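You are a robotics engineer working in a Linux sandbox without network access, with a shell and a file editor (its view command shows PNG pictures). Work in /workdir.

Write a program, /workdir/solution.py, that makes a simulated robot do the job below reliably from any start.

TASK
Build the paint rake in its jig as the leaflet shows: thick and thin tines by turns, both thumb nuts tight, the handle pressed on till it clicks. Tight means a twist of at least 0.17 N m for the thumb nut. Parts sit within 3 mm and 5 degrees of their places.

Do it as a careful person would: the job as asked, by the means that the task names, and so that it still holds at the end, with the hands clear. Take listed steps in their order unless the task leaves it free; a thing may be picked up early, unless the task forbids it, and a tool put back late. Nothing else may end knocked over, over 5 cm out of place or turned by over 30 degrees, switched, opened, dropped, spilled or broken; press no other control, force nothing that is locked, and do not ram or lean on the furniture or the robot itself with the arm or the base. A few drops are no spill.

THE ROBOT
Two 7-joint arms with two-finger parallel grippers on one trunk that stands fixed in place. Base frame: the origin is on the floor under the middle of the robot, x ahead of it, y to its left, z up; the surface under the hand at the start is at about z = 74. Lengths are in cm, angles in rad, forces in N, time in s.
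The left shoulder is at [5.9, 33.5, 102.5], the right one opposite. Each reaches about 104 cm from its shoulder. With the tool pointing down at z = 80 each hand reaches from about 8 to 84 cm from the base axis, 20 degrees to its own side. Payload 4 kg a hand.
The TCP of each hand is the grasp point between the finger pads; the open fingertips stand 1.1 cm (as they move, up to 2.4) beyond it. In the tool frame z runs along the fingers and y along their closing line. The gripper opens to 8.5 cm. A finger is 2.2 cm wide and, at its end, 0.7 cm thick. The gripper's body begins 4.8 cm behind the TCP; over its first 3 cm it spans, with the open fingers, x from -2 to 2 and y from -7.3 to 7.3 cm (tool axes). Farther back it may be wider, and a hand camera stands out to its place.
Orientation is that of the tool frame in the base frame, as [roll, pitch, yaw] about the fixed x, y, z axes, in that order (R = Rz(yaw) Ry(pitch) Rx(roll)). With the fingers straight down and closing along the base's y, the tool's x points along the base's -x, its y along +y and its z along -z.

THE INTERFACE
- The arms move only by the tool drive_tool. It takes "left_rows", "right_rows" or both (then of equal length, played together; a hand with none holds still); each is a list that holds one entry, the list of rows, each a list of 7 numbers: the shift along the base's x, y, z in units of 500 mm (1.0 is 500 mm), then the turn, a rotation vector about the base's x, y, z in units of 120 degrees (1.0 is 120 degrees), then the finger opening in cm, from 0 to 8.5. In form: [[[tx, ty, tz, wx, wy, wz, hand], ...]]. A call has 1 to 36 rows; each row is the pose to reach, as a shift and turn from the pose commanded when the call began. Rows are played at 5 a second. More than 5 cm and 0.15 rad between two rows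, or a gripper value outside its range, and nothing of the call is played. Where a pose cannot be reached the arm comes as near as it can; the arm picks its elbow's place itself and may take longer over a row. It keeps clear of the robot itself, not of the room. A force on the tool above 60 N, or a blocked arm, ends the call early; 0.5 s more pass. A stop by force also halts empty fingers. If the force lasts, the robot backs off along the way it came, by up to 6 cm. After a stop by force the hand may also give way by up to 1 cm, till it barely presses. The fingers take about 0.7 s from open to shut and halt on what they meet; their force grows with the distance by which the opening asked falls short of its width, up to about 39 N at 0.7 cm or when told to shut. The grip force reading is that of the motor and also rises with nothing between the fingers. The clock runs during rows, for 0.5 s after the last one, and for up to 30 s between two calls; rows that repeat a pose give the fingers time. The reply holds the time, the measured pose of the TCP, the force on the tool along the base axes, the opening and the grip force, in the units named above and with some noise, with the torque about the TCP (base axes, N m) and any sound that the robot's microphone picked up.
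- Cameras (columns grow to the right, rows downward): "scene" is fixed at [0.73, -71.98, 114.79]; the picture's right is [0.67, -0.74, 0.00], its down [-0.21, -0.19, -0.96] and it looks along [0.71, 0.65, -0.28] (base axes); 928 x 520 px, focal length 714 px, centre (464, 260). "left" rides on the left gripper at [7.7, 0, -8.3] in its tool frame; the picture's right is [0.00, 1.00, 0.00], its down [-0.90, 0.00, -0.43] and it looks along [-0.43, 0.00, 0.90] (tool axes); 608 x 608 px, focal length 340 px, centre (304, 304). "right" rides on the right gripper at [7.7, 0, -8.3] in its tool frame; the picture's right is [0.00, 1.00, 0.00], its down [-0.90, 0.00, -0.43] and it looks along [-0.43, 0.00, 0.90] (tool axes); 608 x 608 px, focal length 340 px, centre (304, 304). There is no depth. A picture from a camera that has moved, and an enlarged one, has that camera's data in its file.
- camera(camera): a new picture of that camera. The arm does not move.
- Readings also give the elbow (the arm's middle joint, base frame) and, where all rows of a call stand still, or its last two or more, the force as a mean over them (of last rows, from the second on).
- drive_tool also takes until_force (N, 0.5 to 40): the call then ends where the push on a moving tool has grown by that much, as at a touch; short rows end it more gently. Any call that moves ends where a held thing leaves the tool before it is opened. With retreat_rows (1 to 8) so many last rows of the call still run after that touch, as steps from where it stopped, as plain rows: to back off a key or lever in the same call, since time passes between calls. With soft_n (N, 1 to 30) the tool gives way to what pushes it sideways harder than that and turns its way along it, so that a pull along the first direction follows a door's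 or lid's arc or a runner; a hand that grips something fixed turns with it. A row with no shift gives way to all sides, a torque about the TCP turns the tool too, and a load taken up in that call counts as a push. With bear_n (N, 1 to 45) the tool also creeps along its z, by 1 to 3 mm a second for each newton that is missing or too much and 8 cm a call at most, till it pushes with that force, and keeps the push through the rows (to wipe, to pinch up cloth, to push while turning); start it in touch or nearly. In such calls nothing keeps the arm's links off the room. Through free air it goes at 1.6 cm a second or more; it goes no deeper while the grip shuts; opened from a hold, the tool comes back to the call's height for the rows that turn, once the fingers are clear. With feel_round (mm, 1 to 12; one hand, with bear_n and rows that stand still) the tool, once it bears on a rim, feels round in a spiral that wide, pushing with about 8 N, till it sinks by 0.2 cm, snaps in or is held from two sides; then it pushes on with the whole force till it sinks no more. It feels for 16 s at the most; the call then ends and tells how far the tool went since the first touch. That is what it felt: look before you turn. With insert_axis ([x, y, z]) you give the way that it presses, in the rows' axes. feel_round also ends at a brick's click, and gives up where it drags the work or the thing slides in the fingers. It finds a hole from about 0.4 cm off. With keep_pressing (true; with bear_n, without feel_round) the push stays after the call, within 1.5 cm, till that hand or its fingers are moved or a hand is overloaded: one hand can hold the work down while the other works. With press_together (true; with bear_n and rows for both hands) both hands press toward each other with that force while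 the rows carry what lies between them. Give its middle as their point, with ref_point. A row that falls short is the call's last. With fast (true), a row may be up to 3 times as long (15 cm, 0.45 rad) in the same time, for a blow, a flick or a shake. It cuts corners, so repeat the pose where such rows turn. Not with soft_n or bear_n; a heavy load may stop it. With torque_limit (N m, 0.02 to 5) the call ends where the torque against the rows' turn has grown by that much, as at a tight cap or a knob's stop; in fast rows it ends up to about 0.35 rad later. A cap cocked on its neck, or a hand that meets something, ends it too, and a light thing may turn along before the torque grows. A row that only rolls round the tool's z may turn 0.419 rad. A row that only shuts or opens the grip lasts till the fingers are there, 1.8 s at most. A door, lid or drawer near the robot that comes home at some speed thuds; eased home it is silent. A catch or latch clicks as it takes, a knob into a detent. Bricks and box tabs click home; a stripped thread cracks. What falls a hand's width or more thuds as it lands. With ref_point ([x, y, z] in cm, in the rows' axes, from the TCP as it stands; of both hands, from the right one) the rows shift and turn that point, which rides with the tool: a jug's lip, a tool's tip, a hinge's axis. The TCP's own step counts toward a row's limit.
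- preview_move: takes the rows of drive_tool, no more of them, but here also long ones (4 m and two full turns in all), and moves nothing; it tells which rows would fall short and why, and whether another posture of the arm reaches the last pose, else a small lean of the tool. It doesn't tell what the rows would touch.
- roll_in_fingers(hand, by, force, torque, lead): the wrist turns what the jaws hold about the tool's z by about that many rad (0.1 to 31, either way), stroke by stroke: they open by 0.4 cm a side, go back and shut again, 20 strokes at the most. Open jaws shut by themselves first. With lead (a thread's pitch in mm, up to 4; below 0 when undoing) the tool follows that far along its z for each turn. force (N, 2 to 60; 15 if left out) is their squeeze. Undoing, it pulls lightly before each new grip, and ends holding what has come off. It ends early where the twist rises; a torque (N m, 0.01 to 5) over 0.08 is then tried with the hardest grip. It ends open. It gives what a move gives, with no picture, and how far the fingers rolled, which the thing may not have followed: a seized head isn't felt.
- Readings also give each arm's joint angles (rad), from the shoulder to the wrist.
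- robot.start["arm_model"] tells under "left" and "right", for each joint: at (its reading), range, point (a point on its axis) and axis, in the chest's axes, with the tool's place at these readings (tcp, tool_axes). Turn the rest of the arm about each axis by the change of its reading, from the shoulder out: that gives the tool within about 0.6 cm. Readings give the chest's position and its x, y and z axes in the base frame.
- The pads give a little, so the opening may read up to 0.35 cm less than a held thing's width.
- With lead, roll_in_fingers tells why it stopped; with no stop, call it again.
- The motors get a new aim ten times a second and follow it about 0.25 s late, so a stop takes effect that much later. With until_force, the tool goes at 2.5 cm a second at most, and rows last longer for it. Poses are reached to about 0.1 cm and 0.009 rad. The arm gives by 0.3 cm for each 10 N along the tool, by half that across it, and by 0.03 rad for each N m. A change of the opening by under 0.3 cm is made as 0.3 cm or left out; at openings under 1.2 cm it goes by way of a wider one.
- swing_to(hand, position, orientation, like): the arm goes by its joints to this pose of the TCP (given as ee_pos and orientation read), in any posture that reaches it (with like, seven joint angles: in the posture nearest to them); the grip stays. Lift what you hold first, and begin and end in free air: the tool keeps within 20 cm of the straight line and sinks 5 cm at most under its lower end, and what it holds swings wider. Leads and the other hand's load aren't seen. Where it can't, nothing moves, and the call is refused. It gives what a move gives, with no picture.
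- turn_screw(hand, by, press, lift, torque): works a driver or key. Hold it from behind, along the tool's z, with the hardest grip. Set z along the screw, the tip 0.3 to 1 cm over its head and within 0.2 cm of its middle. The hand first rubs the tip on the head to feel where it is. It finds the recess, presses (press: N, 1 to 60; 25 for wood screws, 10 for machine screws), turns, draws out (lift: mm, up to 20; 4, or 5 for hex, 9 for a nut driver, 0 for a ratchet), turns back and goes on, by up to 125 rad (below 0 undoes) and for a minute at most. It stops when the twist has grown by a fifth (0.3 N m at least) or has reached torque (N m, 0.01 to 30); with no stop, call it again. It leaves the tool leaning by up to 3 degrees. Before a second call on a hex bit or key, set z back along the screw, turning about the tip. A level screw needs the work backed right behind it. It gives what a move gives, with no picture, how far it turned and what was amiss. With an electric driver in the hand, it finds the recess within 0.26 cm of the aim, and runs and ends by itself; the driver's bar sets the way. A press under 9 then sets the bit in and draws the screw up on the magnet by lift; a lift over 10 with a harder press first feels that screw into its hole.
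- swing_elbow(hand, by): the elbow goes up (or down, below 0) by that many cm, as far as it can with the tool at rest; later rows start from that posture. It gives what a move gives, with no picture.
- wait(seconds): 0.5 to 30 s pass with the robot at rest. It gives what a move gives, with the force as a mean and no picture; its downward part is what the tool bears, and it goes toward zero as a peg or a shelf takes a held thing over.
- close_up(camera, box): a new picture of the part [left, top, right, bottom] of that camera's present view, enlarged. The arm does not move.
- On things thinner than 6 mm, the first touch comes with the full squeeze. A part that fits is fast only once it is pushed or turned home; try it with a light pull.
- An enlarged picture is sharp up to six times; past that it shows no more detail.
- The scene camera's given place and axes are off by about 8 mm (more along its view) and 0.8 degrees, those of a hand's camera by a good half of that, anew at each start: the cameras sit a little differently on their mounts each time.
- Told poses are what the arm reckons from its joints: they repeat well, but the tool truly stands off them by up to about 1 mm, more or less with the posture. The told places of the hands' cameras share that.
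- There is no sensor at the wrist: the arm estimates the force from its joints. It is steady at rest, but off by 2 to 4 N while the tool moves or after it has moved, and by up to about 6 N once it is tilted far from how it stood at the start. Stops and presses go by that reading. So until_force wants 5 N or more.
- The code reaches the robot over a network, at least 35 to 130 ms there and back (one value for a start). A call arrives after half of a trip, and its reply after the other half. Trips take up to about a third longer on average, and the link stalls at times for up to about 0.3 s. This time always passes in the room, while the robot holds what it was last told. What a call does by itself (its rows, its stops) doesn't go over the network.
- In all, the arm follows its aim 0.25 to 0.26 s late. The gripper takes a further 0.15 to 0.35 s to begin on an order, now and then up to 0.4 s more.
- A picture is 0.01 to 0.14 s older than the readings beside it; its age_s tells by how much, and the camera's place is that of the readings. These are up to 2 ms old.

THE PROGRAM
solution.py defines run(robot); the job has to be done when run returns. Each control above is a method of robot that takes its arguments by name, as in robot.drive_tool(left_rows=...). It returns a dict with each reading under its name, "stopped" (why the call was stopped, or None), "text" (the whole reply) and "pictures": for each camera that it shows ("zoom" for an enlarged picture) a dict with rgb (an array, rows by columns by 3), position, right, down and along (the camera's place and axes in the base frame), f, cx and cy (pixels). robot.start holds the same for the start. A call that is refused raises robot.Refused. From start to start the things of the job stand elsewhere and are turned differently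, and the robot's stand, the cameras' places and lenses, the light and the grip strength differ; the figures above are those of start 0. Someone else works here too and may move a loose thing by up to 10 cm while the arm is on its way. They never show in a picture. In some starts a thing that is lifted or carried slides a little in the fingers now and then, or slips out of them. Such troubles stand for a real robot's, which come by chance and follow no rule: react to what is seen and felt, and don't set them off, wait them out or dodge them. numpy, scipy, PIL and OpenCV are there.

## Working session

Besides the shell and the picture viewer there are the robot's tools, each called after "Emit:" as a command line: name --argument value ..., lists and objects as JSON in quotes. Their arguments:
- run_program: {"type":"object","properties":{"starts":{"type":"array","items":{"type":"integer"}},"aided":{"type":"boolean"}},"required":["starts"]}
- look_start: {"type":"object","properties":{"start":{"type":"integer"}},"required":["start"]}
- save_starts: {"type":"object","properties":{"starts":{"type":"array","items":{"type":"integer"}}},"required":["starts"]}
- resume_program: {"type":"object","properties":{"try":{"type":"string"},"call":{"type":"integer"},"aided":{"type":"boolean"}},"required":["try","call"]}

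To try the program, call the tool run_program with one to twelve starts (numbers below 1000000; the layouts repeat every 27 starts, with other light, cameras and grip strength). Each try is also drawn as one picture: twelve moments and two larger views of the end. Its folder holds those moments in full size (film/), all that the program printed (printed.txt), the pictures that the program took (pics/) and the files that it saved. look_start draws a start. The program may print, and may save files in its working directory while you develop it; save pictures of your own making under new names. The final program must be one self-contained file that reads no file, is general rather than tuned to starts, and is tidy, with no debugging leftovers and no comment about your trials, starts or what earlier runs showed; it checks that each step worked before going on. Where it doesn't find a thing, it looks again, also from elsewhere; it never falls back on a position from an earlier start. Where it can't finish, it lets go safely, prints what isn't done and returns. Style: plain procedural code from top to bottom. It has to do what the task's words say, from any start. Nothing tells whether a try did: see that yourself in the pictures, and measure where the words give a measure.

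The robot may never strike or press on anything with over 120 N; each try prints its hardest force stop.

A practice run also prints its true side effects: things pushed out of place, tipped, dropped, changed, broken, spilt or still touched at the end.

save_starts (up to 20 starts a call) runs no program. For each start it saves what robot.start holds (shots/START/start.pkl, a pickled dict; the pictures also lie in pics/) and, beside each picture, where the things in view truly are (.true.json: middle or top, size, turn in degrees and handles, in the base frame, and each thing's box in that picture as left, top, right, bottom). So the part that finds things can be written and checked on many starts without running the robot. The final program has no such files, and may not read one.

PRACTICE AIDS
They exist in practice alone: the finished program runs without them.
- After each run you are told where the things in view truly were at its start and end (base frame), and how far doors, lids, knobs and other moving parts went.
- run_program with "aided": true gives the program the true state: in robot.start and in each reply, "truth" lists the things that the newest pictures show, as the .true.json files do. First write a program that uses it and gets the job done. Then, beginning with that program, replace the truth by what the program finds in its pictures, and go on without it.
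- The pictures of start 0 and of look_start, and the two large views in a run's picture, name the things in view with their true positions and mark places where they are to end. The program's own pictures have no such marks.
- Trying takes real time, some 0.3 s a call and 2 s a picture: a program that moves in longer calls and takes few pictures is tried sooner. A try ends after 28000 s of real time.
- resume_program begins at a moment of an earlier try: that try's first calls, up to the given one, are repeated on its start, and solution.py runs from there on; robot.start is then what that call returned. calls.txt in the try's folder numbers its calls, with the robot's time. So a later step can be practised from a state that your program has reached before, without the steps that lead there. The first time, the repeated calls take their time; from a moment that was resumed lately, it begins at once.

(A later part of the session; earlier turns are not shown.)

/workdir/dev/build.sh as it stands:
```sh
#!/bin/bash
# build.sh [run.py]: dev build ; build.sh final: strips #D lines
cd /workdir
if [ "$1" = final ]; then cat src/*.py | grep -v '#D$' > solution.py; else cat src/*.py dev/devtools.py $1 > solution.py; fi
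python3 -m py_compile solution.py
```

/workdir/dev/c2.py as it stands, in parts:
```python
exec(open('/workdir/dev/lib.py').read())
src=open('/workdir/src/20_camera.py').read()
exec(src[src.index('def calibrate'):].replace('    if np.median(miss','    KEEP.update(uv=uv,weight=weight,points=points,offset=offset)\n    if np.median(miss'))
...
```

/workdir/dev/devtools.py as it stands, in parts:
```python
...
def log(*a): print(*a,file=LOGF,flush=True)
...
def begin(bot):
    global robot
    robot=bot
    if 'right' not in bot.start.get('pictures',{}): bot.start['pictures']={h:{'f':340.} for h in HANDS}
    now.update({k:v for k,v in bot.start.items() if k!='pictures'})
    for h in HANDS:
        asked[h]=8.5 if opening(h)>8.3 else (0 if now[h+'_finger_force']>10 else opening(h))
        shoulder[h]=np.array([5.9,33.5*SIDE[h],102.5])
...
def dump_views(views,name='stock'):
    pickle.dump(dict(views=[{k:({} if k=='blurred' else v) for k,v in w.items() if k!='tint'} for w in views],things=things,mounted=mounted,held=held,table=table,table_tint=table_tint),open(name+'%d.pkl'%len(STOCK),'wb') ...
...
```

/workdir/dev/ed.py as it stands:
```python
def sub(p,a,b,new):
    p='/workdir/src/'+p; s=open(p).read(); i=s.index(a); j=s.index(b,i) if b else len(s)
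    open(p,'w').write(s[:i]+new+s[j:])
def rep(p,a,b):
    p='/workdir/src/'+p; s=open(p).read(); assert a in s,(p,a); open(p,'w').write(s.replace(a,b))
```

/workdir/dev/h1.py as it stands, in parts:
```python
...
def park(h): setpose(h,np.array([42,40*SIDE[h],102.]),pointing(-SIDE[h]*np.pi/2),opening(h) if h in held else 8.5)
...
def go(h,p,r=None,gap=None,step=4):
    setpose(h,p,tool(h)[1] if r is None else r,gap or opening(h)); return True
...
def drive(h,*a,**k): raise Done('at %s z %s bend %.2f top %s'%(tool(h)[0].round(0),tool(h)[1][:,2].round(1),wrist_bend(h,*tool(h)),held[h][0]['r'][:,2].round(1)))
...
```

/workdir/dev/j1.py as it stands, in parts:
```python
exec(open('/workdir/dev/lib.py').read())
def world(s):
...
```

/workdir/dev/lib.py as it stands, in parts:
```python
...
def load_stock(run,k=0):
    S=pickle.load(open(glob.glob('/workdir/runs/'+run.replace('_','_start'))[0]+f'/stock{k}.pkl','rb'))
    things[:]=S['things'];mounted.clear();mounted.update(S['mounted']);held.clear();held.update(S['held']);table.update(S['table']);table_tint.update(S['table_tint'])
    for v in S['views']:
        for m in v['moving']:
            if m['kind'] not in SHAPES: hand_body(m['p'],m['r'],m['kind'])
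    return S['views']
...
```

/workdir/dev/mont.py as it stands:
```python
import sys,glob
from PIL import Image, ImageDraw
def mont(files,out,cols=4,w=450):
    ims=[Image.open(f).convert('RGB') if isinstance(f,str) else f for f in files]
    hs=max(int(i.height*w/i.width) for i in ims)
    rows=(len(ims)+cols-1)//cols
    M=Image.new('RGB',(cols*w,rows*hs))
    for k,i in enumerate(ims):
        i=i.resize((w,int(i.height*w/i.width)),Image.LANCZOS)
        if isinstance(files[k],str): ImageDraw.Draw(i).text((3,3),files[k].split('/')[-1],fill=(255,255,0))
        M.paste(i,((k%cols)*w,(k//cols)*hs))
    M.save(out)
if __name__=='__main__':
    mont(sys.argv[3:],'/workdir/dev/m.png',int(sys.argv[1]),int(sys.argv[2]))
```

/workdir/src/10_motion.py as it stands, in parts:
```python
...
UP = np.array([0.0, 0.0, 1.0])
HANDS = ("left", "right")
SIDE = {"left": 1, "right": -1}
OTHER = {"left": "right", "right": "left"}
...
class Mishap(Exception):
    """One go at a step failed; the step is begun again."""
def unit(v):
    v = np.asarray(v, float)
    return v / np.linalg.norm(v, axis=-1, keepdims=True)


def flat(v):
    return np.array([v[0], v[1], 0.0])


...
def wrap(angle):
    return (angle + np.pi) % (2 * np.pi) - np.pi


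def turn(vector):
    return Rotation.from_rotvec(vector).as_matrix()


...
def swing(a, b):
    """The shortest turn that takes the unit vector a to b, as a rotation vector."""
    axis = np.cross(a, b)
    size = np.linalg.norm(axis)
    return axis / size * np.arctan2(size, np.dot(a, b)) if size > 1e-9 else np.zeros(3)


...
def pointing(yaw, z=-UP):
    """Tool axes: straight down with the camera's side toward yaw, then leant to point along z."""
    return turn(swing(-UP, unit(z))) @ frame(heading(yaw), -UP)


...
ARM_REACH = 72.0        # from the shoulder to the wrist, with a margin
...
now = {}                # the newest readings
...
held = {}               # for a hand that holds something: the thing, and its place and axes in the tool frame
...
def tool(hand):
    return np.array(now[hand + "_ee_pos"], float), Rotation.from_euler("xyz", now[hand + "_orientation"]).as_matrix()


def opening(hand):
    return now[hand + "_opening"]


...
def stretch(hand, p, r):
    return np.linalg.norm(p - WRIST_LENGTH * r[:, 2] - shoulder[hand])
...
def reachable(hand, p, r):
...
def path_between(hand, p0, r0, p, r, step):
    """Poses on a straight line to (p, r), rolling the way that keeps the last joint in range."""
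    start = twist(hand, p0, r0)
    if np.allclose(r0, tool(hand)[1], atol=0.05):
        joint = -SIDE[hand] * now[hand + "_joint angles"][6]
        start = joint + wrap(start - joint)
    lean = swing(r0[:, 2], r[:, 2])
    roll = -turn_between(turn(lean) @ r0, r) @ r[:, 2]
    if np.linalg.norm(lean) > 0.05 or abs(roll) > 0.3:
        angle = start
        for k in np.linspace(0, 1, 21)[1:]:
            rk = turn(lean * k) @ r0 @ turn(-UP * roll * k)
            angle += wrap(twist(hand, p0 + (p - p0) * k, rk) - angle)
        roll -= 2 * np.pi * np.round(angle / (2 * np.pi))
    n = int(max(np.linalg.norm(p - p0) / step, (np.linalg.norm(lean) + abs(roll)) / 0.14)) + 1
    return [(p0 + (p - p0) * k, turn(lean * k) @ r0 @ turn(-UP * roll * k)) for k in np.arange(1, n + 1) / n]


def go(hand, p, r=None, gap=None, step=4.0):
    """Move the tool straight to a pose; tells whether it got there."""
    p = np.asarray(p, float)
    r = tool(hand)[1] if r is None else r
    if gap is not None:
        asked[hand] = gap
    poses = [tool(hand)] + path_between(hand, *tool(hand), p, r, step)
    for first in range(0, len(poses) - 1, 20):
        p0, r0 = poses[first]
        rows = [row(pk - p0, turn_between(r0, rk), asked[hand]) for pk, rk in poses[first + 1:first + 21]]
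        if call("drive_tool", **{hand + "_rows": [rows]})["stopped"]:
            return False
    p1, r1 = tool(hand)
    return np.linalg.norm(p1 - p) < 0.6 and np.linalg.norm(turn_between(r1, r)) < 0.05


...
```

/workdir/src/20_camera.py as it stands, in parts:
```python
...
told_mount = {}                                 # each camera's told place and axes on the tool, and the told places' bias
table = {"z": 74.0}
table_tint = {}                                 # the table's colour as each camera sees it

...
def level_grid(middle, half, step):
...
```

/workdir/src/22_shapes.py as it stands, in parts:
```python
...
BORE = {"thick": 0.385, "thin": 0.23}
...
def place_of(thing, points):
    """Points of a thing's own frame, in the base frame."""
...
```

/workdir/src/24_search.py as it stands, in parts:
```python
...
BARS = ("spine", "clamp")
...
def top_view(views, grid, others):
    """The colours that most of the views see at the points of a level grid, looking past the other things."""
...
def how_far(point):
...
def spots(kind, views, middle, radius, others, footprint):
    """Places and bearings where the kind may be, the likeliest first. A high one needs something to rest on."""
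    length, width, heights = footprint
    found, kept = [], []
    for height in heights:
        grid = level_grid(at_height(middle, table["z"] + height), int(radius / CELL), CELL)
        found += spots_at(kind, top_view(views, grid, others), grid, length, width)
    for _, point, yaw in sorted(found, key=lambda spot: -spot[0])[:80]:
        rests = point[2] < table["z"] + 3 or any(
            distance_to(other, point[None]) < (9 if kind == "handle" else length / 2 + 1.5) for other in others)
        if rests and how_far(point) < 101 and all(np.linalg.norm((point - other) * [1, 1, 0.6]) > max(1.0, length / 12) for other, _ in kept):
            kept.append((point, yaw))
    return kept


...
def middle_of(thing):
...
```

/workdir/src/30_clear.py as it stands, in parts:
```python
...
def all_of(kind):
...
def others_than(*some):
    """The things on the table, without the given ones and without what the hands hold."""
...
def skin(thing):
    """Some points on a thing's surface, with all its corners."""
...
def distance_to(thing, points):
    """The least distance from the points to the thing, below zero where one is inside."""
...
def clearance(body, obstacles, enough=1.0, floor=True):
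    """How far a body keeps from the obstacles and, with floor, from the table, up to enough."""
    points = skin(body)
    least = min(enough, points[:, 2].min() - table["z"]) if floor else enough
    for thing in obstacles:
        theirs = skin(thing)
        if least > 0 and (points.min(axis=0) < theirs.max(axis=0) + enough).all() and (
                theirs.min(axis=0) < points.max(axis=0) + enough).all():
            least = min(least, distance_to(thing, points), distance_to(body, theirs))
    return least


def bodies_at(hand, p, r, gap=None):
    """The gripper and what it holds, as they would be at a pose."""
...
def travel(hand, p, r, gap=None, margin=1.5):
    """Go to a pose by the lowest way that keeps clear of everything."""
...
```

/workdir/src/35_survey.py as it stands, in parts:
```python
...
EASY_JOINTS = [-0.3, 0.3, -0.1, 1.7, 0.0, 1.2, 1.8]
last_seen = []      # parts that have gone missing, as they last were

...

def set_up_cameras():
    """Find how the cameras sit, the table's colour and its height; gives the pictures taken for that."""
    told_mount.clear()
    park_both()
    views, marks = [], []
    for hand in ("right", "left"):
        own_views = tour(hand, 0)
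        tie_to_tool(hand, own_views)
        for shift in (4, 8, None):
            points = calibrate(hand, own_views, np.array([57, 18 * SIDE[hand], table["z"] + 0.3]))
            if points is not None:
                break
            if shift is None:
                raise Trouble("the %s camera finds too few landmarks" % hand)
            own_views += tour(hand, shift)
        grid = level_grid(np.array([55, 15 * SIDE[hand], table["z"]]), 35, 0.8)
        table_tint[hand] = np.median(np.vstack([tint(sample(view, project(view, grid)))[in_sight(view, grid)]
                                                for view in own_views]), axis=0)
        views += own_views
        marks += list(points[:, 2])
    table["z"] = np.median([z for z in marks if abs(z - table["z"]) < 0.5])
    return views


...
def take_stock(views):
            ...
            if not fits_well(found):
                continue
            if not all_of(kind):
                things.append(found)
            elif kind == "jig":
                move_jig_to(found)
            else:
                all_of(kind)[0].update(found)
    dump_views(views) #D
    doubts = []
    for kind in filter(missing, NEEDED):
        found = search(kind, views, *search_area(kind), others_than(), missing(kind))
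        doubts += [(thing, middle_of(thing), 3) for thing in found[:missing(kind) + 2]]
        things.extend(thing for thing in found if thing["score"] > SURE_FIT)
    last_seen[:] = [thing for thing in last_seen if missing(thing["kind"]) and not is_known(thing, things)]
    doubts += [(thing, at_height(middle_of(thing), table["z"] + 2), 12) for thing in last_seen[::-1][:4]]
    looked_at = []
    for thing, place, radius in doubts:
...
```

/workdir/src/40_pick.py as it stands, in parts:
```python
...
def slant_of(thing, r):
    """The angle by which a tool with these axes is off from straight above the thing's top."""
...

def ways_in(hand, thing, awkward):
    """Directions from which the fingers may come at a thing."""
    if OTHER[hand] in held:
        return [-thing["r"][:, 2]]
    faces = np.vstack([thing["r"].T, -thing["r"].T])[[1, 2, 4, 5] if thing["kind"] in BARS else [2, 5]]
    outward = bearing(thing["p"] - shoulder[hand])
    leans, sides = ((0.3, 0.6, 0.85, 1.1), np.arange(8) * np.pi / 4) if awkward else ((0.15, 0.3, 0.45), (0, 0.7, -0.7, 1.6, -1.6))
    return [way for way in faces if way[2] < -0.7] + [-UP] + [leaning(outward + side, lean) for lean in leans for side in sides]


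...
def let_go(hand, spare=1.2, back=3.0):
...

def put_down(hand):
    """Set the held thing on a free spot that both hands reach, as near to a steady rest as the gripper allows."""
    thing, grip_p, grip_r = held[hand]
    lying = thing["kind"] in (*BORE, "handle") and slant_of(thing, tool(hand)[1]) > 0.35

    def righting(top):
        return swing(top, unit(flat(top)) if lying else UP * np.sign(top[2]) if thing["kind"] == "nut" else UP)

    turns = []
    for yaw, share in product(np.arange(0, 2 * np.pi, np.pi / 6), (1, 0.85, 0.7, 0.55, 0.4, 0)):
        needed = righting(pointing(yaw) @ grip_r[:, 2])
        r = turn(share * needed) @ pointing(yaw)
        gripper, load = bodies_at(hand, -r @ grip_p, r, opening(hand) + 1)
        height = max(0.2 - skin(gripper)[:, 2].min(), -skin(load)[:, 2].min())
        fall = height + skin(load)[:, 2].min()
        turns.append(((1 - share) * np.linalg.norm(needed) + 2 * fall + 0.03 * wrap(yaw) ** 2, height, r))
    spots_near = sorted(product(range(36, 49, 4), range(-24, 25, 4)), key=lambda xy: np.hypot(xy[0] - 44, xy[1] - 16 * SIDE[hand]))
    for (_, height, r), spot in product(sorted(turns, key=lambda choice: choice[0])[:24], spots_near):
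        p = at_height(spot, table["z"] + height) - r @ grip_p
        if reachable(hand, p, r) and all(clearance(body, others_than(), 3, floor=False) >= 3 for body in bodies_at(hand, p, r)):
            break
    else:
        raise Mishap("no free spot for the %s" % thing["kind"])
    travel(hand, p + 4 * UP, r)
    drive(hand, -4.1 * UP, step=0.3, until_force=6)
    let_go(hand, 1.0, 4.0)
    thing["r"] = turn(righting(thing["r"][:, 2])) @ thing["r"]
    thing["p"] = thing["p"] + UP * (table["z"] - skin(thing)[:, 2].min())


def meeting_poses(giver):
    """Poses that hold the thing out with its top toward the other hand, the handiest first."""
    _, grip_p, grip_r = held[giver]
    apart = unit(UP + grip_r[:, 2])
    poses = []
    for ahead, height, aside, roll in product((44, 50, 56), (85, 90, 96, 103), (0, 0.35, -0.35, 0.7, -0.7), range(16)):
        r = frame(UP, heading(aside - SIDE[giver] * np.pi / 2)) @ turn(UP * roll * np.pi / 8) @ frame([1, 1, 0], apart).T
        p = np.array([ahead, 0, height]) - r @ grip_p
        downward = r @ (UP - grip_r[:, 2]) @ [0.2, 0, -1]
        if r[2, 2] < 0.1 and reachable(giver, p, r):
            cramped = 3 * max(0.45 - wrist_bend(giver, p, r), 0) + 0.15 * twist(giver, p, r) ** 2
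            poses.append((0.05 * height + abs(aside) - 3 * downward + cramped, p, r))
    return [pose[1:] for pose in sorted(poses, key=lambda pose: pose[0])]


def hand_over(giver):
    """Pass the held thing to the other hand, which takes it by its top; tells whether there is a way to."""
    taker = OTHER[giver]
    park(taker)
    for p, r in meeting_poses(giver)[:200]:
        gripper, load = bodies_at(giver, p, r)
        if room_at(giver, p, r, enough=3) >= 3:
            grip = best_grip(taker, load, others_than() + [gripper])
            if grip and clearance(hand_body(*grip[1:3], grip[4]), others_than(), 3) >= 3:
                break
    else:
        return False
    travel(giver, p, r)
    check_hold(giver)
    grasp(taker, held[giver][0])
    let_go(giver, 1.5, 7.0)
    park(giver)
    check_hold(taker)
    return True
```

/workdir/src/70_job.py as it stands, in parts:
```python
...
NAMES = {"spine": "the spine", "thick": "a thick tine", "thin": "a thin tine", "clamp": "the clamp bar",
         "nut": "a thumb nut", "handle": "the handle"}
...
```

```bash
cd /workdir; python3 - <<'E'
exec(open('/workdir/dev/ed.py').read())
print(open('/workdir/dev/ed.py').read())
rep('10_motion','''        joint = -SIDE[hand] * now[hand + "_joint angles"][6]
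        start = joint + wrap(start - joint)
''','''        joints = now[hand + "_joint angles"]
        last = -SIDE[hand] * joints[6]
        start = last if abs(joints[4]) > 2 else last + wrap(start - last)
''')
rep('10_motion','''def go(hand, p, r=None, gap=None, step=4.0):
    """Move the tool straight to a pose; tells whether it got there."""
''','''def go(hand, p, r=None, gap=None):
    """Move the tool straight to a pose, gently if it holds something; tells whether it got there."""
''')
rep('10_motion','path_between(hand, *tool(hand), p, r, step)','path_between(hand, *tool(hand), p, r, 2.0 if hand in held else 4.0)')
rep('20_camera','table = {"z": 74.0}\n','table = {"z": 74.0, "front": 0.0, "left": 99.0}  # its height, its near edge, and how far left the hands may go\n')
rep('30_clear','''    """How far a body keeps from the obstacles and, with floor, from the table, up to enough."""
    points = skin(body)
    least = min(enough, points[:, 2].min() - table["z"]) if floor else enough
''','''    """How far a body keeps from the obstacles and, with floor, from the table and the wall, up to enough."""
    points = skin(body)
    least = min(enough, points[:, 2].min() - table["z"], table["left"] - points[:, 1].max()) if floor else enough
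''')
rep('24_search','''        if rests and how_far(point) < 101 and all(np.linalg.norm((point - other) * [1, 1, 0.6]) > max(1.0, length / 12) for other, _ in kept):
''','''        apart = all(np.linalg.norm((point - other) * [1, 1, 0.6]) > max(1.0, length / 12) for other, _ in kept)
        if rests and apart and how_far(point) < 101 and point[0] > table["front"] and point[1] < table["left"]:
''')
rep('35_survey','''def set_up_cameras():
    """Find how the cameras sit, the table's colour and its height; gives the pictures taken for that."""''','''def near_edge(views):
    """How far ahead the table's colour begins."""
    grid = level_grid(np.array([30, 0, table["z"]]), 20, 1.0)
    colours = top_view(views, grid, [])
    bare = colours.any(axis=2) & (np.hypot(colours[..., 0], colours[..., 1]) < 0.12) & (colours[..., 2] > -0.6)
    return grid[0, np.argmax(bare.mean(axis=0) > 0.6), 0]


def set_up_cameras():
    """Find how the cameras sit, and the table's colour, height and edge; gives the pictures taken for that."""''')
rep('35_survey','''    table["z"] = np.median([z for z in marks if abs(z - table["z"]) < 0.5])
''','''    table["z"] = np.median([z for z in marks if abs(z - table["z"]) < 0.5])
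    table["front"] = near_edge(views)
''')
rep('35_survey','''    dump_views(views) #D
''','''    for rack in all_of("rack"):
        table["left"] = min(table["left"], rack["p"][1] + ROOM_BEYOND_RACK)
    dump_views(views) #D
''')
rep('35_survey','''last_seen = []      # parts''','''ROOM_BEYOND_RACK = 32   # the hands keep within this of the tine rack's middle, as a wall runs along that side
last_seen = []          # parts''')
sub('40_pick','def put_down(hand):','def meeting_poses(giver):','''def free_spots(hand):
    """Where the held thing may lie till it is gripped anew, as (cost, spot, what it lies on): near and well inside."""
    thing = held[hand][0]
    places = [(np.array([table["front"] + ahead, y, table["z"]]), [])
              for ahead, y in product(range(13, 50, 3), range(-30, 28, 3))]
    if thing["kind"] == "nut":
        places += [(place_of(board, (u, v, 0.9)), [board])
                   for board, u, v in product(all_of("board"), range(-6, 7, 3), range(-4, 5, 4))]
    takers = (hand, "right") if thing["kind"] == "nut" else HANDS
    return [(0.01 * np.linalg.norm(spot - middle_of(thing)) + 0.04 * max(table["front"] + 22 - spot[0], 0), spot, under)
            for spot, under in places
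            if all(stretch(taker, spot + 10 * UP, pointing(0)) < ARM_REACH - 1 for taker in takers)
            and all(distance_to(other, spot[None]) > 4 for other in others_than(*under))]


def put_down(hand):
    """Set the held thing on a free spot, as near to a steady rest as the gripper allows."""
    thing, grip_p, grip_r = held[hand]
    lying = thing["kind"] in (*BORE, "handle") and slant_of(thing, tool(hand)[1]) > 0.35

    def righting(top):
        return swing(top, unit(flat(top)) if lying else UP * np.sign(top[2]) if thing["kind"] == "nut" else UP)

    turns = []
    for yaw, share in product(np.arange(0, 2 * np.pi, np.pi / 6), (1, 0.85, 0.7, 0.55, 0.4, 0)):
        needed = righting(pointing(yaw) @ grip_r[:, 2])
        r = turn(share * needed) @ pointing(yaw)
        gripper, load = bodies_at(hand, -r @ grip_p, r, opening(hand) + 1)
        height = max(0.2 - skin(gripper)[:, 2].min(), -skin(load)[:, 2].min())
        fall = height + skin(load)[:, 2].min()
        turns.append(((1 - share) * np.linalg.norm(needed) + 2 * fall + 0.03 * wrap(yaw) ** 2, height, r))
    choices = product(sorted(turns, key=lambda choice: choice[0])[:24], free_spots(hand))
    for (_, height, r), (_, spot, under) in sorted(choices, key=lambda pair: 3 * pair[0][0] + pair[1][0]):
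        p = spot + height * UP - r @ grip_p
        if reachable(hand, p, r) and reachable(hand, p + 4 * UP, r) and all(
                clearance(body, others_than(*under), 3, floor=False) >= 3 for body in bodies_at(hand, p, r)):
            break
    else:
        raise Mishap("no free spot for %s" % NAMES[thing["kind"]])
    log('  put down',thing['kind'],'from',thing['p'],'at',spot,'z',r[:,2]) #D
    travel(hand, p + 4 * UP, r)
    drive(hand, -4.1 * UP, step=0.3, until_force=6)
    let_go(hand, 1.0, 4.0)
    thing["r"] = turn(righting(thing["r"][:, 2])) @ thing["r"]
    thing["p"] = thing["p"] + UP * (spot[2] - skin(thing)[:, 2].min())


''')
E
sed -n '/def put_down/,/def meeting/p' src/40_pick.py | tail -8; grep -n "go(.*step" src/*.py; cat dev/h1.py
```

```text
def sub(p,a,b,new):
    p='/workdir/src/'+p; s=open(p).read(); i=s.index(a); j=s.index(b,i) if b else len(s)
    open(p,'w').write(s[:i]+new+s[j:])
def rep(p,a,b):
    p='/workdir/src/'+p; s=open(p).read(); assert a in s,(p,a); open(p,'w').write(s.replace(a,b))

    travel(hand, p + 4 * UP, r)
    drive(hand, -4.1 * UP, step=0.3, until_force=6)
    let_go(hand, 1.0, 4.0)
    thing["r"] = turn(righting(thing["r"][:, 2])) @ thing["r"]
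    thing["p"] = thing["p"] + UP * (table["z"] - skin(thing)[:, 2].min())


def meeting_poses(giver):
src/10_motion.py:200:def go(hand, p, r=None, gap=None, step=4.0):
exec(open('/workdir/dev/j1.py').read().split("if __name__")[0])
class Done(Exception): pass
def setpose(h,p,r,gap):
    now[h+'_ee_pos']=p; now[h+'_orientation']=Rotation.from_matrix(r).as_euler('xyz'); now[h+'_opening']=gap; now[h+'_joint angles']=[0]*6+[-SIDE[h]*twist(h,p,r)]
    take_readings({})
def park(h): setpose(h,np.array([42,40*SIDE[h],102.]),pointing(-SIDE[h]*np.pi/2),opening(h) if h in held else 8.5)
OUT=[]
def go(h,p,r=None,gap=None,step=4):
    setpose(h,p,tool(h)[1] if r is None else r,gap or opening(h)); return True
def raise_elbow(h): pass
def check_hold(h): pass
def grasp(h,thing):
    g=best_grip(h,thing,others_than(thing)+[hand_body(*tool(OTHER[h]),opening(OTHER[h]))])
    o=OTHER[h]; travel(h,g[1]-7*g[2][:,2],g[2],g[4])
    raise Done('at %s bends %.2f %.2f/%.2f tw %.1f %.1f'%(tool(o)[0].round(0),wrist_bend(o,*tool(o)),wrist_bend(h,*tool(h)),wrist_bend(h,g[1],g[2]),twist(o,*tool(o)),twist(h,g[1],g[2])))
def drive(h,*a,**k): raise Done('at %s z %s bend %.2f top %s'%(tool(h)[0].round(0),tool(h)[1][:,2].round(1),wrist_bend(h,*tool(h)),held[h][0]['r'][:,2].round(1)))
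def scene(s):
    world(s); jig=all_of('jig')[0]
    while not within_reach(jig):
        sh,_=next_push(jig,lambda j:within_reach(j,1.0)); move_jig_to(slid_by(jig,sh))
    things[:]=[t for t in things if t['kind'] not in ('spine',)]
    t=seat_of('spine',0); things.append(t); mounted['spine',0]=t
CASES=[('thick',-1.5,.72,a) for a in (1.57,-1.57,1.0,-1.0,2.2,-2.2)]+[('thick',0.4,1.2,a) for a in (0.8,-0.8)]+[('thin',-3.2,.41,a) for a in (2.3,-2.3)]+[('handle',1.1,2.8,a) for a in (1.57,-1.57)]+[('nut',.6,2.45,a) for a in (.55,-.55,1.57)]
for s in map(int,sys.argv[1:]):
  for kind,z,w,a in CASES+[('spine',.7,1.4,1.57),('clamp',.5,1.0,-1.57),('clamp',.5,2.6,3.14)]:
    for h in HANDS:
      out=[]
      for fn in (hand_over,put_down):
        if fn is hand_over and (kind=='nut' or abs(a)<.9): continue
        scene(s); held.clear(); now['left_opening']=now['right_opening']=8.5; park('left');park('right')
        setpose(h,np.array([50,25*SIDE[h],95.]),pointing(0),w)
        gr=(turn([a,0,0]) if kind in BARS else turn([0,a,0]))@turn([np.pi,0,0])
        gp=np.array([0,0,1.9])-gr@np.array([4*(kind in BARS),0,z])
        t=part(kind,np.zeros(3),gr); things.append(t); held[h]=(t,gp,gr); take_readings({}); t0=time.time()
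        try: out.append(str(fn(h)))
        except (Done,Mishap) as e: out.append(('!!' if isinstance(e,Mishap) else '')+str(e))
        out[-1]+=' %.0fs'%(time.time()-t0)
      print(kind,z,a,h[0],' | '.join(out))Traceback (most recent call last):
  File "<stdin>", line 3, in <module>
  File "<string>", line 5, in rep
FileNotFoundError: [Errno 2] No such file or directory: '/workdir/src/10_motion'
```

```bash
cd /workdir; sed -i "s#p='/workdir/src/'+p;#p='/workdir/src/'+p+('' if p.endswith('.py') else '.py');#" dev/ed.py; cat > dev/edit1.py <<'E'
exec(open('/workdir/dev/ed.py').read())
rep('10_motion','''        joint = -SIDE[hand] * now[hand + "_joint angles"][6]
        start = joint + wrap(start - joint)
''','''        joints = now[hand + "_joint angles"]
        last = -SIDE[hand] * joints[6]
        start = last if abs(joints[4]) > 2 else last + wrap(start - last)
''')
rep('10_motion','''def go(hand, p, r=None, gap=None, step=4.0):
    """Move the tool straight to a pose; tells whether it got there."""
''','''def go(hand, p, r=None, gap=None):
    """Move the tool straight to a pose, gently if it holds something; tells whether it got there."""
''')
rep('10_motion','path_between(hand, *tool(hand), p, r, step)','path_between(hand, *tool(hand), p, r, 2.0 if hand in held else 4.0)')
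rep('20_camera','table = {"z": 74.0}\n','table = {"z": 74.0, "front": 0.0, "left": 99.0}  # its height, its near edge, and how far left the hands may go\n')
rep('30_clear','''    """How far a body keeps from the obstacles and, with floor, from the table, up to enough."""
    points = skin(body)
    least = min(enough, points[:, 2].min() - table["z"]) if floor else enough
''','''    """How far a body keeps from the obstacles and, with floor, from the table and the wall, up to enough."""
    points = skin(body)
    least = min(enough, points[:, 2].min() - table["z"], table["left"] - points[:, 1].max()) if floor else enough
''')
rep('24_search','''        if rests and how_far(point) < 101 and all(np.linalg.norm((point - other) * [1, 1, 0.6]) > max(1.0, length / 12) for other, _ in kept):
''','''        apart = all(np.linalg.norm((point - other) * [1, 1, 0.6]) > max(1.0, length / 12) for other, _ in kept)
        if rests and apart and how_far(point) < 101 and point[0] > table["front"] and point[1] < table["left"]:
''')
rep('35_survey','''def set_up_cameras():
    """Find how the cameras sit, the table's colour and its height; gives the pictures taken for that."""''','''def near_edge(views):
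    """How far ahead the table's colour begins."""
    grid = level_grid(np.array([30, 0, table["z"]]), 20, 1.0)
    colours = top_view(views, grid, [])
    bare = colours.any(axis=2) & (np.hypot(colours[..., 0], colours[..., 1]) < 0.12) & (colours[..., 2] > -0.6)
    return grid[0, np.argmax(bare.mean(axis=0) > 0.6), 0]


def set_up_cameras():
    """Find how the cameras sit, and the table's colour, height and edge; gives the pictures taken for that."""''')
rep('35_survey','''    table["z"] = np.median([z for z in marks if abs(z - table["z"]) < 0.5])
''','''    table["z"] = np.median([z for z in marks if abs(z - table["z"]) < 0.5])
    table["front"] = near_edge(views)
''')
rep('35_survey','''    dump_views(views) #D
''','''    for rack in all_of("rack"):
        table["left"] = min(table["left"], rack["p"][1] + ROOM_BEYOND_RACK)
    dump_views(views) #D
''')
rep('35_survey','''last_seen = []      # parts''','''ROOM_BEYOND_RACK = 32   # the hands keep within this of the tine rack's middle, as a wall runs along that side
last_seen = []          # parts''')
sub('40_pick','def put_down(hand):','def meeting_poses(giver):','''def free_spots(hand):
    """Where the held thing may lie till it is gripped anew, as (cost, spot, what it lies on): near and well inside."""
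    thing = held[hand][0]
    places = [(np.array([table["front"] + ahead, y, table["z"]]), [])
              for ahead, y in product(range(13, 50, 3), range(-30, 28, 3))]
    if thing["kind"] == "nut":
        places += [(place_of(board, (u, v, 0.9)), [board])
                   for board, u, v in product(all_of("board"), range(-6, 7, 3), range(-4, 5, 4))]
    takers = (hand, "right") if thing["kind"] == "nut" else HANDS
    return [(0.01 * np.linalg.norm(spot - middle_of(thing)) + 0.04 * max(table["front"] + 22 - spot[0], 0), spot, under)
            for spot, under in places
            if all(stretch(taker, spot + 10 * UP, pointing(0)) < ARM_REACH - 1 for taker in takers)
            and all(distance_to(other, spot[None]) > 4 for other in others_than(*under))]


def put_down(hand):
    """Set the held thing on a free spot, as near to a steady rest as the gripper allows."""
    thing, grip_p, grip_r = held[hand]
    lying = thing["kind"] in (*BORE, "handle") and slant_of(thing, tool(hand)[1]) > 0.35

    def righting(top):
        return swing(top, unit(flat(top)) if lying else UP * np.sign(top[2]) if thing["kind"] == "nut" else UP)

    turns = []
    for yaw, share in product(np.arange(0, 2 * np.pi, np.pi / 6), (1, 0.85, 0.7, 0.55, 0.4, 0)):
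        needed = righting(pointing(yaw) @ grip_r[:, 2])
        r = turn(share * needed) @ pointing(yaw)
        gripper, load = bodies_at(hand, -r @ grip_p, r, opening(hand) + 1)
        height = max(0.2 - skin(gripper)[:, 2].min(), -skin(load)[:, 2].min())
        fall = height + skin(load)[:, 2].min()
        turns.append(((1 - share) * np.linalg.norm(needed) + 2 * fall + 0.03 * wrap(yaw) ** 2, height, r))
    choices = product(sorted(turns, key=lambda choice: choice[0])[:24], free_spots(hand))
    for (_, height, r), (_, spot, under) in sorted(choices, key=lambda pair: 3 * pair[0][0] + pair[1][0]):
        p = spot + height * UP - r @ grip_p
        if reachable(hand, p, r) and reachable(hand, p + 4 * UP, r) and all(
                clearance(body, others_than(*under), 3, floor=False) >= 3 for body in bodies_at(hand, p, r)):
            break
    else:
        raise Mishap("no free spot for %s" % NAMES[thing["kind"]])
    log('  put down',thing['kind'],'from',thing['p'],'at',spot,'z',r[:,2]) #D
    travel(hand, p + 4 * UP, r)
    drive(hand, -4.1 * UP, step=0.3, until_force=6)
    let_go(hand, 1.0, 4.0)
    thing["r"] = turn(righting(thing["r"][:, 2])) @ thing["r"]
    thing["p"] = thing["p"] + UP * (spot[2] - skin(thing)[:, 2].min())


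''')
E
python3 dev/edit1.py; cat dev/j1.py | head -22; cat > dev/e2.py <<'E'
exec(open('/workdir/dev/lib.py').read())
for run in sorted(glob.glob('/workdir/runs/03[128]_*')+glob.glob('/workdir/runs/02[89]_*')):
    run=run.split('/')[-1].replace('start','')
    try: views=load_stock(run,0)
    except Exception as e: continue
    rack=all_of('rack')[0]['p']; e=near_edge(views)
    print(run,e,'rack-edge %.1f'%(rack[0]-e),end='; ')
E
python3 dev/e2.py
```

```text
exec(open('/workdir/dev/lib.py').read())
def world(s):
    things.clear();mounted.clear();held.clear()
    seen=[]
    for cam in ('scene','left','right'):
      for t in json.load(open(f'/workdir/shots/{s}/pics/000_{cam}.true.json'))['things']:
        if 'centre' not in t or t['centre'] in seen: continue
        seen.append(t['centre'])
        c=np.array(t['centre']);r=turn(UP*np.radians(t.get('yaw',0)))
        if t['name']=='parts board': things.append(part('rack' if c[2]>75.5 else 'board',at_height(c,74),r))
        elif t['name']=='leaflet':
            things.append(part('leaflet',at_height(c-r[:,1]*6.5,74),r@turn([-0.3,0,0])))
        elif t['name'] in KIND:
            k=KIND[t['name']]
            if k=='handle': r=frame(UP,r[:,0])
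            things.append(part(k,c-r[:,2]*CEN[k],r))
if __name__=='__main__':
  for s in range(27):
    world(s); jig=all_of('jig')[0]; home=jig['p'].copy(); out=[]; t0=time.time()
    try:
        while not within_reach(jig):
            sh,(h,p,r,g)=next_push(jig,lambda j:within_reach(j,1.0)); out.append((h[0],sh[:2].round(0).tolist(),g,round(float(r[:,2]@unit(sh)),2))); move_jig_to(slid_by(jig,sh))
028_40 28.0 rack-edge 37.5; 028_43 33.0 rack-edge 37.5; 028_44 23.0 rack-edge 37.5; 029_45 23.0 rack-edge 37.5; 029_46 28.0 rack-edge 37.5; 029_47 28.0 rack-edge 37.6; 029_48 28.0 rack-edge 37.5; 031_56 28.0 rack-edge 37.6; 031_58 27.0 rack-edge 38.4; 031_72 22.0 rack-edge 38.5; 031_74 28.0 rack-edge 37.5; 032_49 28.0 rack-edge 37.5; 032_50 28.0 rack-edge 37.5; 032_51 23.0 rack-edge 37.5; 032_52 28.0 rack-edge 37.5; 032_53 28.0 rack-edge 37.5; 032_61 23.0 rack-edge 37.5; 032_63 23.0 rack-edge 37.5; 032_64 27.0 rack-edge 38.5; 038_60 32.0 rack-edge 38.6; 
```

```bash
cd /workdir; python3 - <<'E'
s=open('dev/j1.py').read()
s=s.replace("if __name__","    for rack in all_of('rack'): table.update(front=rack['p'][0]-38,left=rack['p'][1]+32)\nif __name__",1)
open('dev/j1.py','w').write(s)
s=open('dev/h1.py').read()
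s=s.replace("for fn in (hand_over,put_down):","for fn in FNS:").replace("for s in map(int,sys.argv[1:]):","FNS=[hand_over,put_down] if sys.argv[1]=='both' else [put_down]\nfor s in map(int,sys.argv[2:]):")
s=s.replace("print(kind,z,a,h[0],' | '.join(out))","print(s,kind,z,a,h[0],' | '.join(out))")
open('dev/h1.py','w').write(s)
E
(python3 dev/h1.py put 6 > dev/o1.txt 2>&1 &  python3 dev/h1.py put 18 > dev/o2.txt 2>&1; wait); paste dev/o1.txt <(cut -d' ' -f6- dev/o2.txt) | sed 's/  */ /g; s/\. / /g' | cut -c1-190
```

```text
6 thick -1.5 1.57 l at [56 15 81.] z [ 0 -0 -1.] bend 0.75 top [-1 0 0.] 0s	at [46 24 81.] z [ 0 -0 -1.] bend 0.56 top [-1 0 0.] 0s
6 thick -1.5 1.57 r at [ 56 -15 81.] z [ 0 -0 -1.] bend 0.75 top [-1 0 0.] 0s	at [ 46 -24 81.] z [ 0 -0 -1.] bend 0.56 top [-1 0 0.] 0s
6 thick -1.5 -1.57 l at [53 15 81.] z [-0 -0 -1.] bend 0.71 top [ 1 0 -0.] 0s	at [46 21 81.] z [-0 -0 -1.] bend 0.58 top [ 1 0 -0.] 0s
6 thick -1.5 -1.57 r at [ 53 -15 81.] z [-0 -0 -1.] bend 0.71 top [ 1 0 -0.] 0s	at [ 43 -24 81.] z [-0 -0 -1.] bend 0.52 top [ 1 0 -0.] 0s
6 thick -1.5 1.0 l at [55 15 81.] z [ 0.2 -0 -1 ] bend 0.46 top [-0.9 0 0.3] 0s	at [45 18 81.] z [ 0.2 -0 -1 ] bend 0.27 top [-0.9 0 0.3] 0s
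6 thick -1.5 1.0 r at [ 55 -15 81.] z [ 0.2 -0 -1 ] bend 0.46 top [-0.9 0 0.3] 0s	at [ 45 -18 81.] z [ 0.2 -0 -1 ] bend 0.27 top [-0.9 0 0.3] 0s
6 thick -1.5 -1.0 l at [54 15 81.] z [-0.2 0.1 -1 ] bend 0.92 top [ 0.8 -0.5 0.3] 0s	at [44 23 81.] z [-0.1 -0.2 -1 ] bend 0.62 top [0.5 0.8 0.3] 0s
6 thick -1.5 -1.0 r at [ 54 -15 81.] z [-0.2 -0 -1 ] bend 0.91 top [0.9 0 0.3] 0s	at [ 44 -24 81.] z [-0.2 -0 -1 ] bend 0.78 top [0.9 0 0.3] 0s
6 thick -1.5 2.2 l at [53 20 81.] z [-0.2 -0.3 -0.9] bend 0.77 top [-0.5 -0.8 -0.3] 0s	at [46 -1 81.] z [-0.3 0.2 -0.9] bend 0.99 top [-0.8 0.5 -0.3] 0s
6 thick -1.5 2.2 r at [ 57 -15 81.] z [-0.3 -0 -0.9] bend 0.99 top [-1 0 -0.3] 0s	at [ 47 -24 81.] z [-0.3 -0 -0.9] bend 0.90 top [-1 0 -0.3] 0s
6 thick -1.5 -2.2 l at [56 14 81.] z [ 0.2 -0.4 -0.9] bend 0.28 top [ 0.5 -0.9 -0.2] 0s	at [43 14 81.] z [ 0.4 0.2 -0.9] bend 0.28 top [ 0.9 0.5 -0.2] 0s
6 thick -1.5 -2.2 r at [ 53 -14 81.] z [ 0.4 -0.2 -0.9] bend 0.36 top [ 0.9 -0.5 -0.2] 0s	at [ 46 -14 81.] z [ 0.4 -0.2 -0.9] bend 0.30 top [ 0.9 -0.5 -0.2] 0s
6 thick 0.4 0.8 l at [53 -9 81.] z [ 0.5 -0 -0.9] bend 0.36 top [-1 0 0.2] 0s	at [44 23 81.] z [ 0.3 0.4 -0.9] bend 0.43 top [-0.5 -0.8 0.2] 0s
6 thick 0.4 0.8 r at [ 53 -14 81.] z [ 0.4 -0.3 -0.9] bend 0.27 top [-0.8 0.5 0.2] 0s	at [ 49 -11 81.] z [ 0.4 -0.3 -0.9] bend 0.30 top [-0.8 0.5 0.2] 0s
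6 thick 0.4 -0.8 l at [54 16 81.] z [ 0 -0.5 -0.9] bend 0.51 top [-0 1 0.2] 0s	at [46 -4 81.] z [-0.4 0.3 -0.9] bend 0.96 top [ 0.8 -0.5 0.2] 0s
6 thick 0.4 -0.8 r at [ 56 -15 81.] z [-0.5 -0 -0.9] bend 0.98 top [1 0 0.2] 0s	at [ 46 -20 81.] z [-0.4 -0.3 -0.9] bend 0.98 top [0.8 0.5 0.2] 0s
6 thin -3.2 2.3 l at [54 19 81.] z [-0.2 -0.4 -0.9] bend 0.80 top [-0.5 -0.8 -0.2] 0s	at [47 -1 81.] z [-0.2 0.4 -0.9] bend 0.99 top [-0.5 0.8 -0.2] 0s
6 thin -3.2 2.3 r at [ 59 -15 81.] z [-0.5 -0 -0.9] bend 0.96 top [-1 -0 -0.2] 0s	at [48 -8 81.] z [-0.4 0.2 -0.9] bend 0.88 top [-0.8 0.5 -0.2] 0s
6 thin -3.2 -2.3 l at [51 -8 81.] z [ 0.4 0.2 -0.9] bend 0.67 top [ 0.8 0.5 -0.2] 0s	at [41 13 81.] z [ 0.4 0.2 -0.9] bend 0.27 top [ 0.8 0.5 -0.2] 0s
6 thin -3.2 -2.3 r at [ 51 -13 81.] z [ 0.4 -0.2 -0.9] bend 0.31 top [ 0.8 -0.5 -0.2] 0s	at [ 44 -13 81.] z [ 0.4 -0.2 -0.9] bend 0.27 top [ 0.8 -0.5 -0.2] 0s
6 handle 1.1 1.57 l at [53 15 81.] z [ 0 -0 -1.] bend 0.73 top [-1 0 0.] 0s	at [43 24 81.] z [ 0 -0 -1.] bend 0.54 top [-1 0 0.] 0s
6 handle 1.1 1.57 r at [ 53 -15 81.] z [ 0 -0 -1.] bend 0.73 top [-1 0 0.] 0s	at [ 43 -24 81.] z [ 0 -0 -1.] bend 0.54 top [-1 0 0.] 0s
6 handle 1.1 -1.57 l at [52 17 81.] z [-0 0 -1.] bend 0.70 top [ 0.9 -0.5 -0 ] 0s	at [46 -3 81.] z [-0 -0 -1.] bend 0.77 top [ 1 0 -0.] 1s
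6 handle 1.1 -1.57 r at [ 56 -15 81.] z [-0 -0 -1.] bend 0.76 top [ 1 0 -0.] 0s	at [ 52 -12 81.] z [-0 -0 -1.] bend 0.72 top [ 1 0 -0.] 0s
6 nut 0.6 0.55 l at [52 18 81.] z [-0.1 -0.3 -1 ] bend 0.74 top [-0.1 -0.2 1 ] 0s	at [45 -0 81.] z [-0.3 0.1 -1 ] bend 0.96 top [-0.2 0.1 1 ] 0s
6 nut 0.6 0.55 r at [ 55 -24 81.] z [-0.3 -0 -1 ] bend 0.95 top [-0.2 0 1 ] 0s	at [ 45 -24 81.] z [-0.3 -0 -1 ] bend 0.85 top [-0.2 0 1 ] 0s
6 nut 0.6 -0.55 l at [54 15 81.] z [ 0.3 -0 -1 ] bend 0.32 top [0.2 0 1 ] 0s	at [44 6 81.] z [ 0.3 -0 -1 ] bend 0.30 top [0.2 0 1 ] 0s
6 nut 0.6 -0.55 r at [ 54 -21 81.] z [ 0.3 -0 -1 ] bend 0.27 top [0.2 0 1 ] 0s	at [ 50 -12 81.] z [ 0.3 -0 -1 ] bend 0.29 top [0.2 0 1 ] 0s
6 nut 0.6 1.57 l at [54 16 81.] z [-0 -0.6 -0.8] bend 0.47 top [-0 -0.8 0.6] 0s	at [45 2 81.] z [-0.3 0.5 -0.8] bend 0.97 top [-0.4 0.7 0.6] 0s
6 nut 0.6 1.57 r at [ 55 -18 81.] z [-0.6 -0 -0.8] bend 0.96 top [-0.8 -0 0.6] 0s	at [ 45 -18 81.] z [-0.5 -0.3 -0.8] bend 1.00 top [-0.7 -0.4 0.6] 0s
6 spine 0.7 1.57 l at [ 58 -14 81.] z [-0.3 -0.5 -0.8] bend 0.77 top [-0.4 -0.7 0.6] 0s	at [45 -5 81.] z [-0.3 -0.5 -0.8] bend 0.58 top [-0.4 -0.7 0.6] 1s
6 spine 0.7 1.57 r at [ 58 -14 81.] z [ 0 -0.6 -0.8] bend 0.87 top [ 0 -0.8 0.6] 0s	at [ 48 -13 81.] z [ 0.3 -0.5 -0.8] bend 0.63 top [ 0.4 -0.7 0.6] 0s
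6 clamp 0.5 -1.57 l at [51 24 81.] z [-0.5 0.3 -0.8] bend 0.99 top [-0.7 0.4 0.6] 0s	!!no free way for the left hand 1s
6 clamp 0.5 -1.57 r at [ 58 -13 81.] z [ 0 0.6 -0.8] bend 0.51 top [0 0.8 0.6] 0s	at [ 46 -13 81.] z [ 0 0.6 -0.8] bend 0.29 top [0 0.8 0.6] 0s
6 clamp 0.5 3.14 l at [58 -9 82.] z [ 0 -0 -1.] bend 0.96 top [ 0 -0 -1.] 0s	at [48 -2 82.] z [-0 -0 -1.] bend 0.79 top [-0 -0 -1.] 0s
6 clamp 0.5 3.14 r at [ 58 -15 82.] z [ 0 -0 -1.] bend 0.80 top [ 0 -0 -1.] 0s	at [ 48 -12 82.] z [ 0 -0 -1.] bend 0.69 top [ 0 -0 -1.] 0s
```

```bash
cd /workdir; cat > dev/edit2.py <<'E'
exec(open('/workdir/dev/ed.py').read())
rep('40_pick','''def ways_in(hand, thing, awkward):
    """Directions from which the fingers may come at a thing."""
    if OTHER[hand] in held:
        return [-thing["r"][:, 2]]
''','''def offered_face(giver):
    """The side by which the other hand is to take the held thing: its top, or first a flank of an upturned bar."""
    thing, _, grip_r = held[giver]
    return np.array([0.0, 1.0, 0.0]) if thing["kind"] in BARS and grip_r[2, 2] > 0.8 else UP


def ways_in(hand, thing, awkward):
    """Directions from which the fingers may come at a thing."""
    if OTHER[hand] in held:
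        return [-thing["r"] @ offered_face(OTHER[hand])]
''')
rep('40_pick','''    """Poses that hold the thing out with its top toward the other hand, the handiest first."""
    _, grip_p, grip_r = held[giver]
    apart = unit(UP + grip_r[:, 2])
''','''    """Poses that hold the thing out toward the other hand, the handiest first."""
    _, grip_p, grip_r = held[giver]
    face = grip_r @ offered_face(giver)
    apart = unit(UP + face)
''')
rep('40_pick','downward = r @ (UP - grip_r[:, 2]) @ [0.2, 0, -1]','downward = r @ (UP - face) @ [0.2, 0, -1]')
rep('40_pick','"""Pass the held thing to the other hand, which takes it by its top; tells whether there is a way to."""','"""Pass the held thing to the other hand; tells whether there is a way to."""')
E
python3 dev/edit2.py; sed -i "s/^for s in map(int,sys.argv\[2:\]):/if sys.argv[1]=='bars': CASES=[]; FNS=[hand_over]\nfor s in map(int,sys.argv[2:]):/" dev/h1.py; python3 dev/h1.py bars 6 18 | sed 's/  */ /g; s/\. / /g'
cat > dev/r7.py <<'E'
def run(bot):
    begin(bot)
    def tell(tag,hand='left'): print(tag,tool(hand)[0].round(0),tool(hand)[1][:,2].round(1),np.round(now[hand+'_joint angles'],1),np.round(now[hand+'_elbow']))
    tell('start'); park('left'); tell('parked')
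    for yaw in (0,2,-2):
        go('left',[52,10,95],pointing(yaw)); tell('yaw')
    park('left'); tell('parked')
E
dev/build.sh dev/r7.py
```

```text
6 spine 0.7 1.57 l at [60 1 92.] bends 0.36 0.38/0.25 tw 0.3 -0.3 0s
6 spine 0.7 1.57 r at [52 -1 92.] bends 0.51 0.64/0.57 tw 2.8 0.2 0s
6 clamp 0.5 -1.57 l at [46 1 93.] bends 0.47 0.62/0.53 tw -2.8 -0.3 0s
6 clamp 0.5 -1.57 r at [60 -1 91.] bends 0.59 0.62/0.53 tw -0.3 0.3 0s
6 clamp 0.5 3.14 l at [60 1 92.] bends 0.35 0.33/0.20 tw 0.3 -0.3 0s
6 clamp 0.5 3.14 r at [52 -1 92.] bends 0.50 0.65/0.58 tw 2.8 0.2 0s
18 spine 0.7 1.57 l at [48 1 86.] bends 0.41 0.49/0.35 tw 0.3 -0.3 0s
18 spine 0.7 1.57 r at [52 -1 92.] bends 0.51 0.64/0.57 tw 2.8 0.2 0s
18 clamp 0.5 -1.57 l at [46 1 93.] bends 0.47 0.62/0.53 tw -2.8 -0.3 0s
18 clamp 0.5 -1.57 r at [60 -1 91.] bends 0.59 0.62/0.53 tw -0.3 0.3 0s
18 clamp 0.5 3.14 l at [60 1 92.] bends 0.35 0.33/0.20 tw 0.3 -0.3 0s
18 clamp 0.5 3.14 r at [52 -1 92.] bends 0.50 0.65/0.58 tw 2.8 0.2 0s
```

Emit:
resume_program --try "034_start59" --call 499

```text
start 59: the program ran to its end; ended at 771 s after 10 calls; force stops 0; side effects: none; picture: runs/041_start59/film.png
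truly, at the start (base frame, cm): rake jig middle [58.1, 6.1, 77.3], turned -3.0 degrees; rake spine middle [47.6, -33.9, 75.0], turned 83.0 degrees; thick tine middle [57.5, 21.4, 77.6], turned -90.0 degrees; thin tine middle [62.5, 34.6, 77.6], turned -90.0 degrees; thick tine middle [57.5, 34.6, 77.6], turned -90.0 degrees; thin tine middle [62.5, 25.8, 77.6], turned -90.0 degrees; thick tine middle [62.5, 30.2, 77.6], turned -90.0 degrees; thin tine middle [57.5, 25.8, 77.6], turned -90.0 degrees; thick tine middle [57.5, 30.2, 77.6], turned -90.0 degrees; clamp bar middle [60.9, -29.9, 76.1], turned -94.0 degrees; thumb nut middle [70.4, -18.1, 75.5], turned 15.0 degrees; thumb nut middle [67.7, -26.9, 75.5], turned -58.0 degrees; rake handle middle [72.1, -37.6, 76.1], turned -2.0 degrees; parts board middle [60.5, 28.0, 76.5], turned -90.0 degrees; parts board middle [62.6, -30.1, 74.4], turned -94.0 degrees; leaflet middle [87.9, -8.1, 87.3], turned -89.0 degrees
truly, at the end (base frame, cm): rake jig middle [51.0, 6.5, 77.3], turned -2.0 degrees; rake spine middle [50.9, 4.2, 80.8], turned -2.0 degrees; thick tine middle [58.2, 4.7, 81.0], turned 15.0 degrees; thin tine middle [62.5, 34.6, 77.6], turned -90.0 degrees; thick tine middle [48.6, 5.8, 81.2], turned 16.0 degrees; thin tine middle [62.5, 25.8, 77.6], turned -90.0 degrees; thick tine middle [53.4, 5.4, 81.2], turned 16.0 degrees; thin tine middle [57.5, 25.8, 77.6], turned -90.0 degrees; thick tine middle [39.3, -1.5, 74.5], turned -34.0 degrees; clamp bar middle [60.9, -29.9, 76.1], turned -94.0 degrees; thumb nut middle [70.4, -18.1, 75.5], turned 15.0 degrees; thumb nut middle [67.7, -26.9, 75.5], turned -58.0 degrees; rake handle middle [72.1, -37.6, 76.1], turned -2.0 degrees; parts board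 middle [60.5, 28.0, 76.5], turned -90.0 degrees; paint-stained t-shirt middle [66.0, 53.5, 79.4], its own corners (two of the hem, then the upper outer ends) [[68.1, 62.9, 74.2], [67.7, 59.2, 74.1], [58.2, 63.3, 76.1], [64.4, 63.0, 74.2]], the middle of its top edge [66.2, 48.6, 83.9], 12% lying open; parts board middle [62.6, -30.1, 74.4], turned -94.0 degrees
start [38. -4. 99.] [ 0.  0. -1.] [ 0.4  0.6 -0.8  1.4 -2.7 -1.3  1.9] [ 28.  25. 137.]
The left arm keeps its posture: a call was refused: it found no way there; nothing moved
parked [ 42.  40. 102.] [ 0. -0. -1.] [-0.3  0.2 -0.2  1.8  0.   1.2  1.7] [ 13.  36. 144.]
yaw [52. 10. 95.] [-0. -0. -1.] [ 0.6  0.6  0.2  1.4 -0.1  1.2 -0.4] [ 26.  21. 138.]
yaw [52. 10. 95.] [-0.  0. -1.] [ 0.8  0.6  0.7  1.4 -0.4  1.2 -2.2] [ 23.  15. 137.]
yaw [52. 10. 95.] [ 0.  0. -1.] [ 0.3  0.6 -0.3  1.4  0.2  1.2  1.4] [ 28.  27. 138.]
parked [ 42.  40. 102.] [-0.  0. -1.] [-0.3  0.2 -0.2  1.7  0.   1.2  1.7] [ 13.  36. 144.]
```

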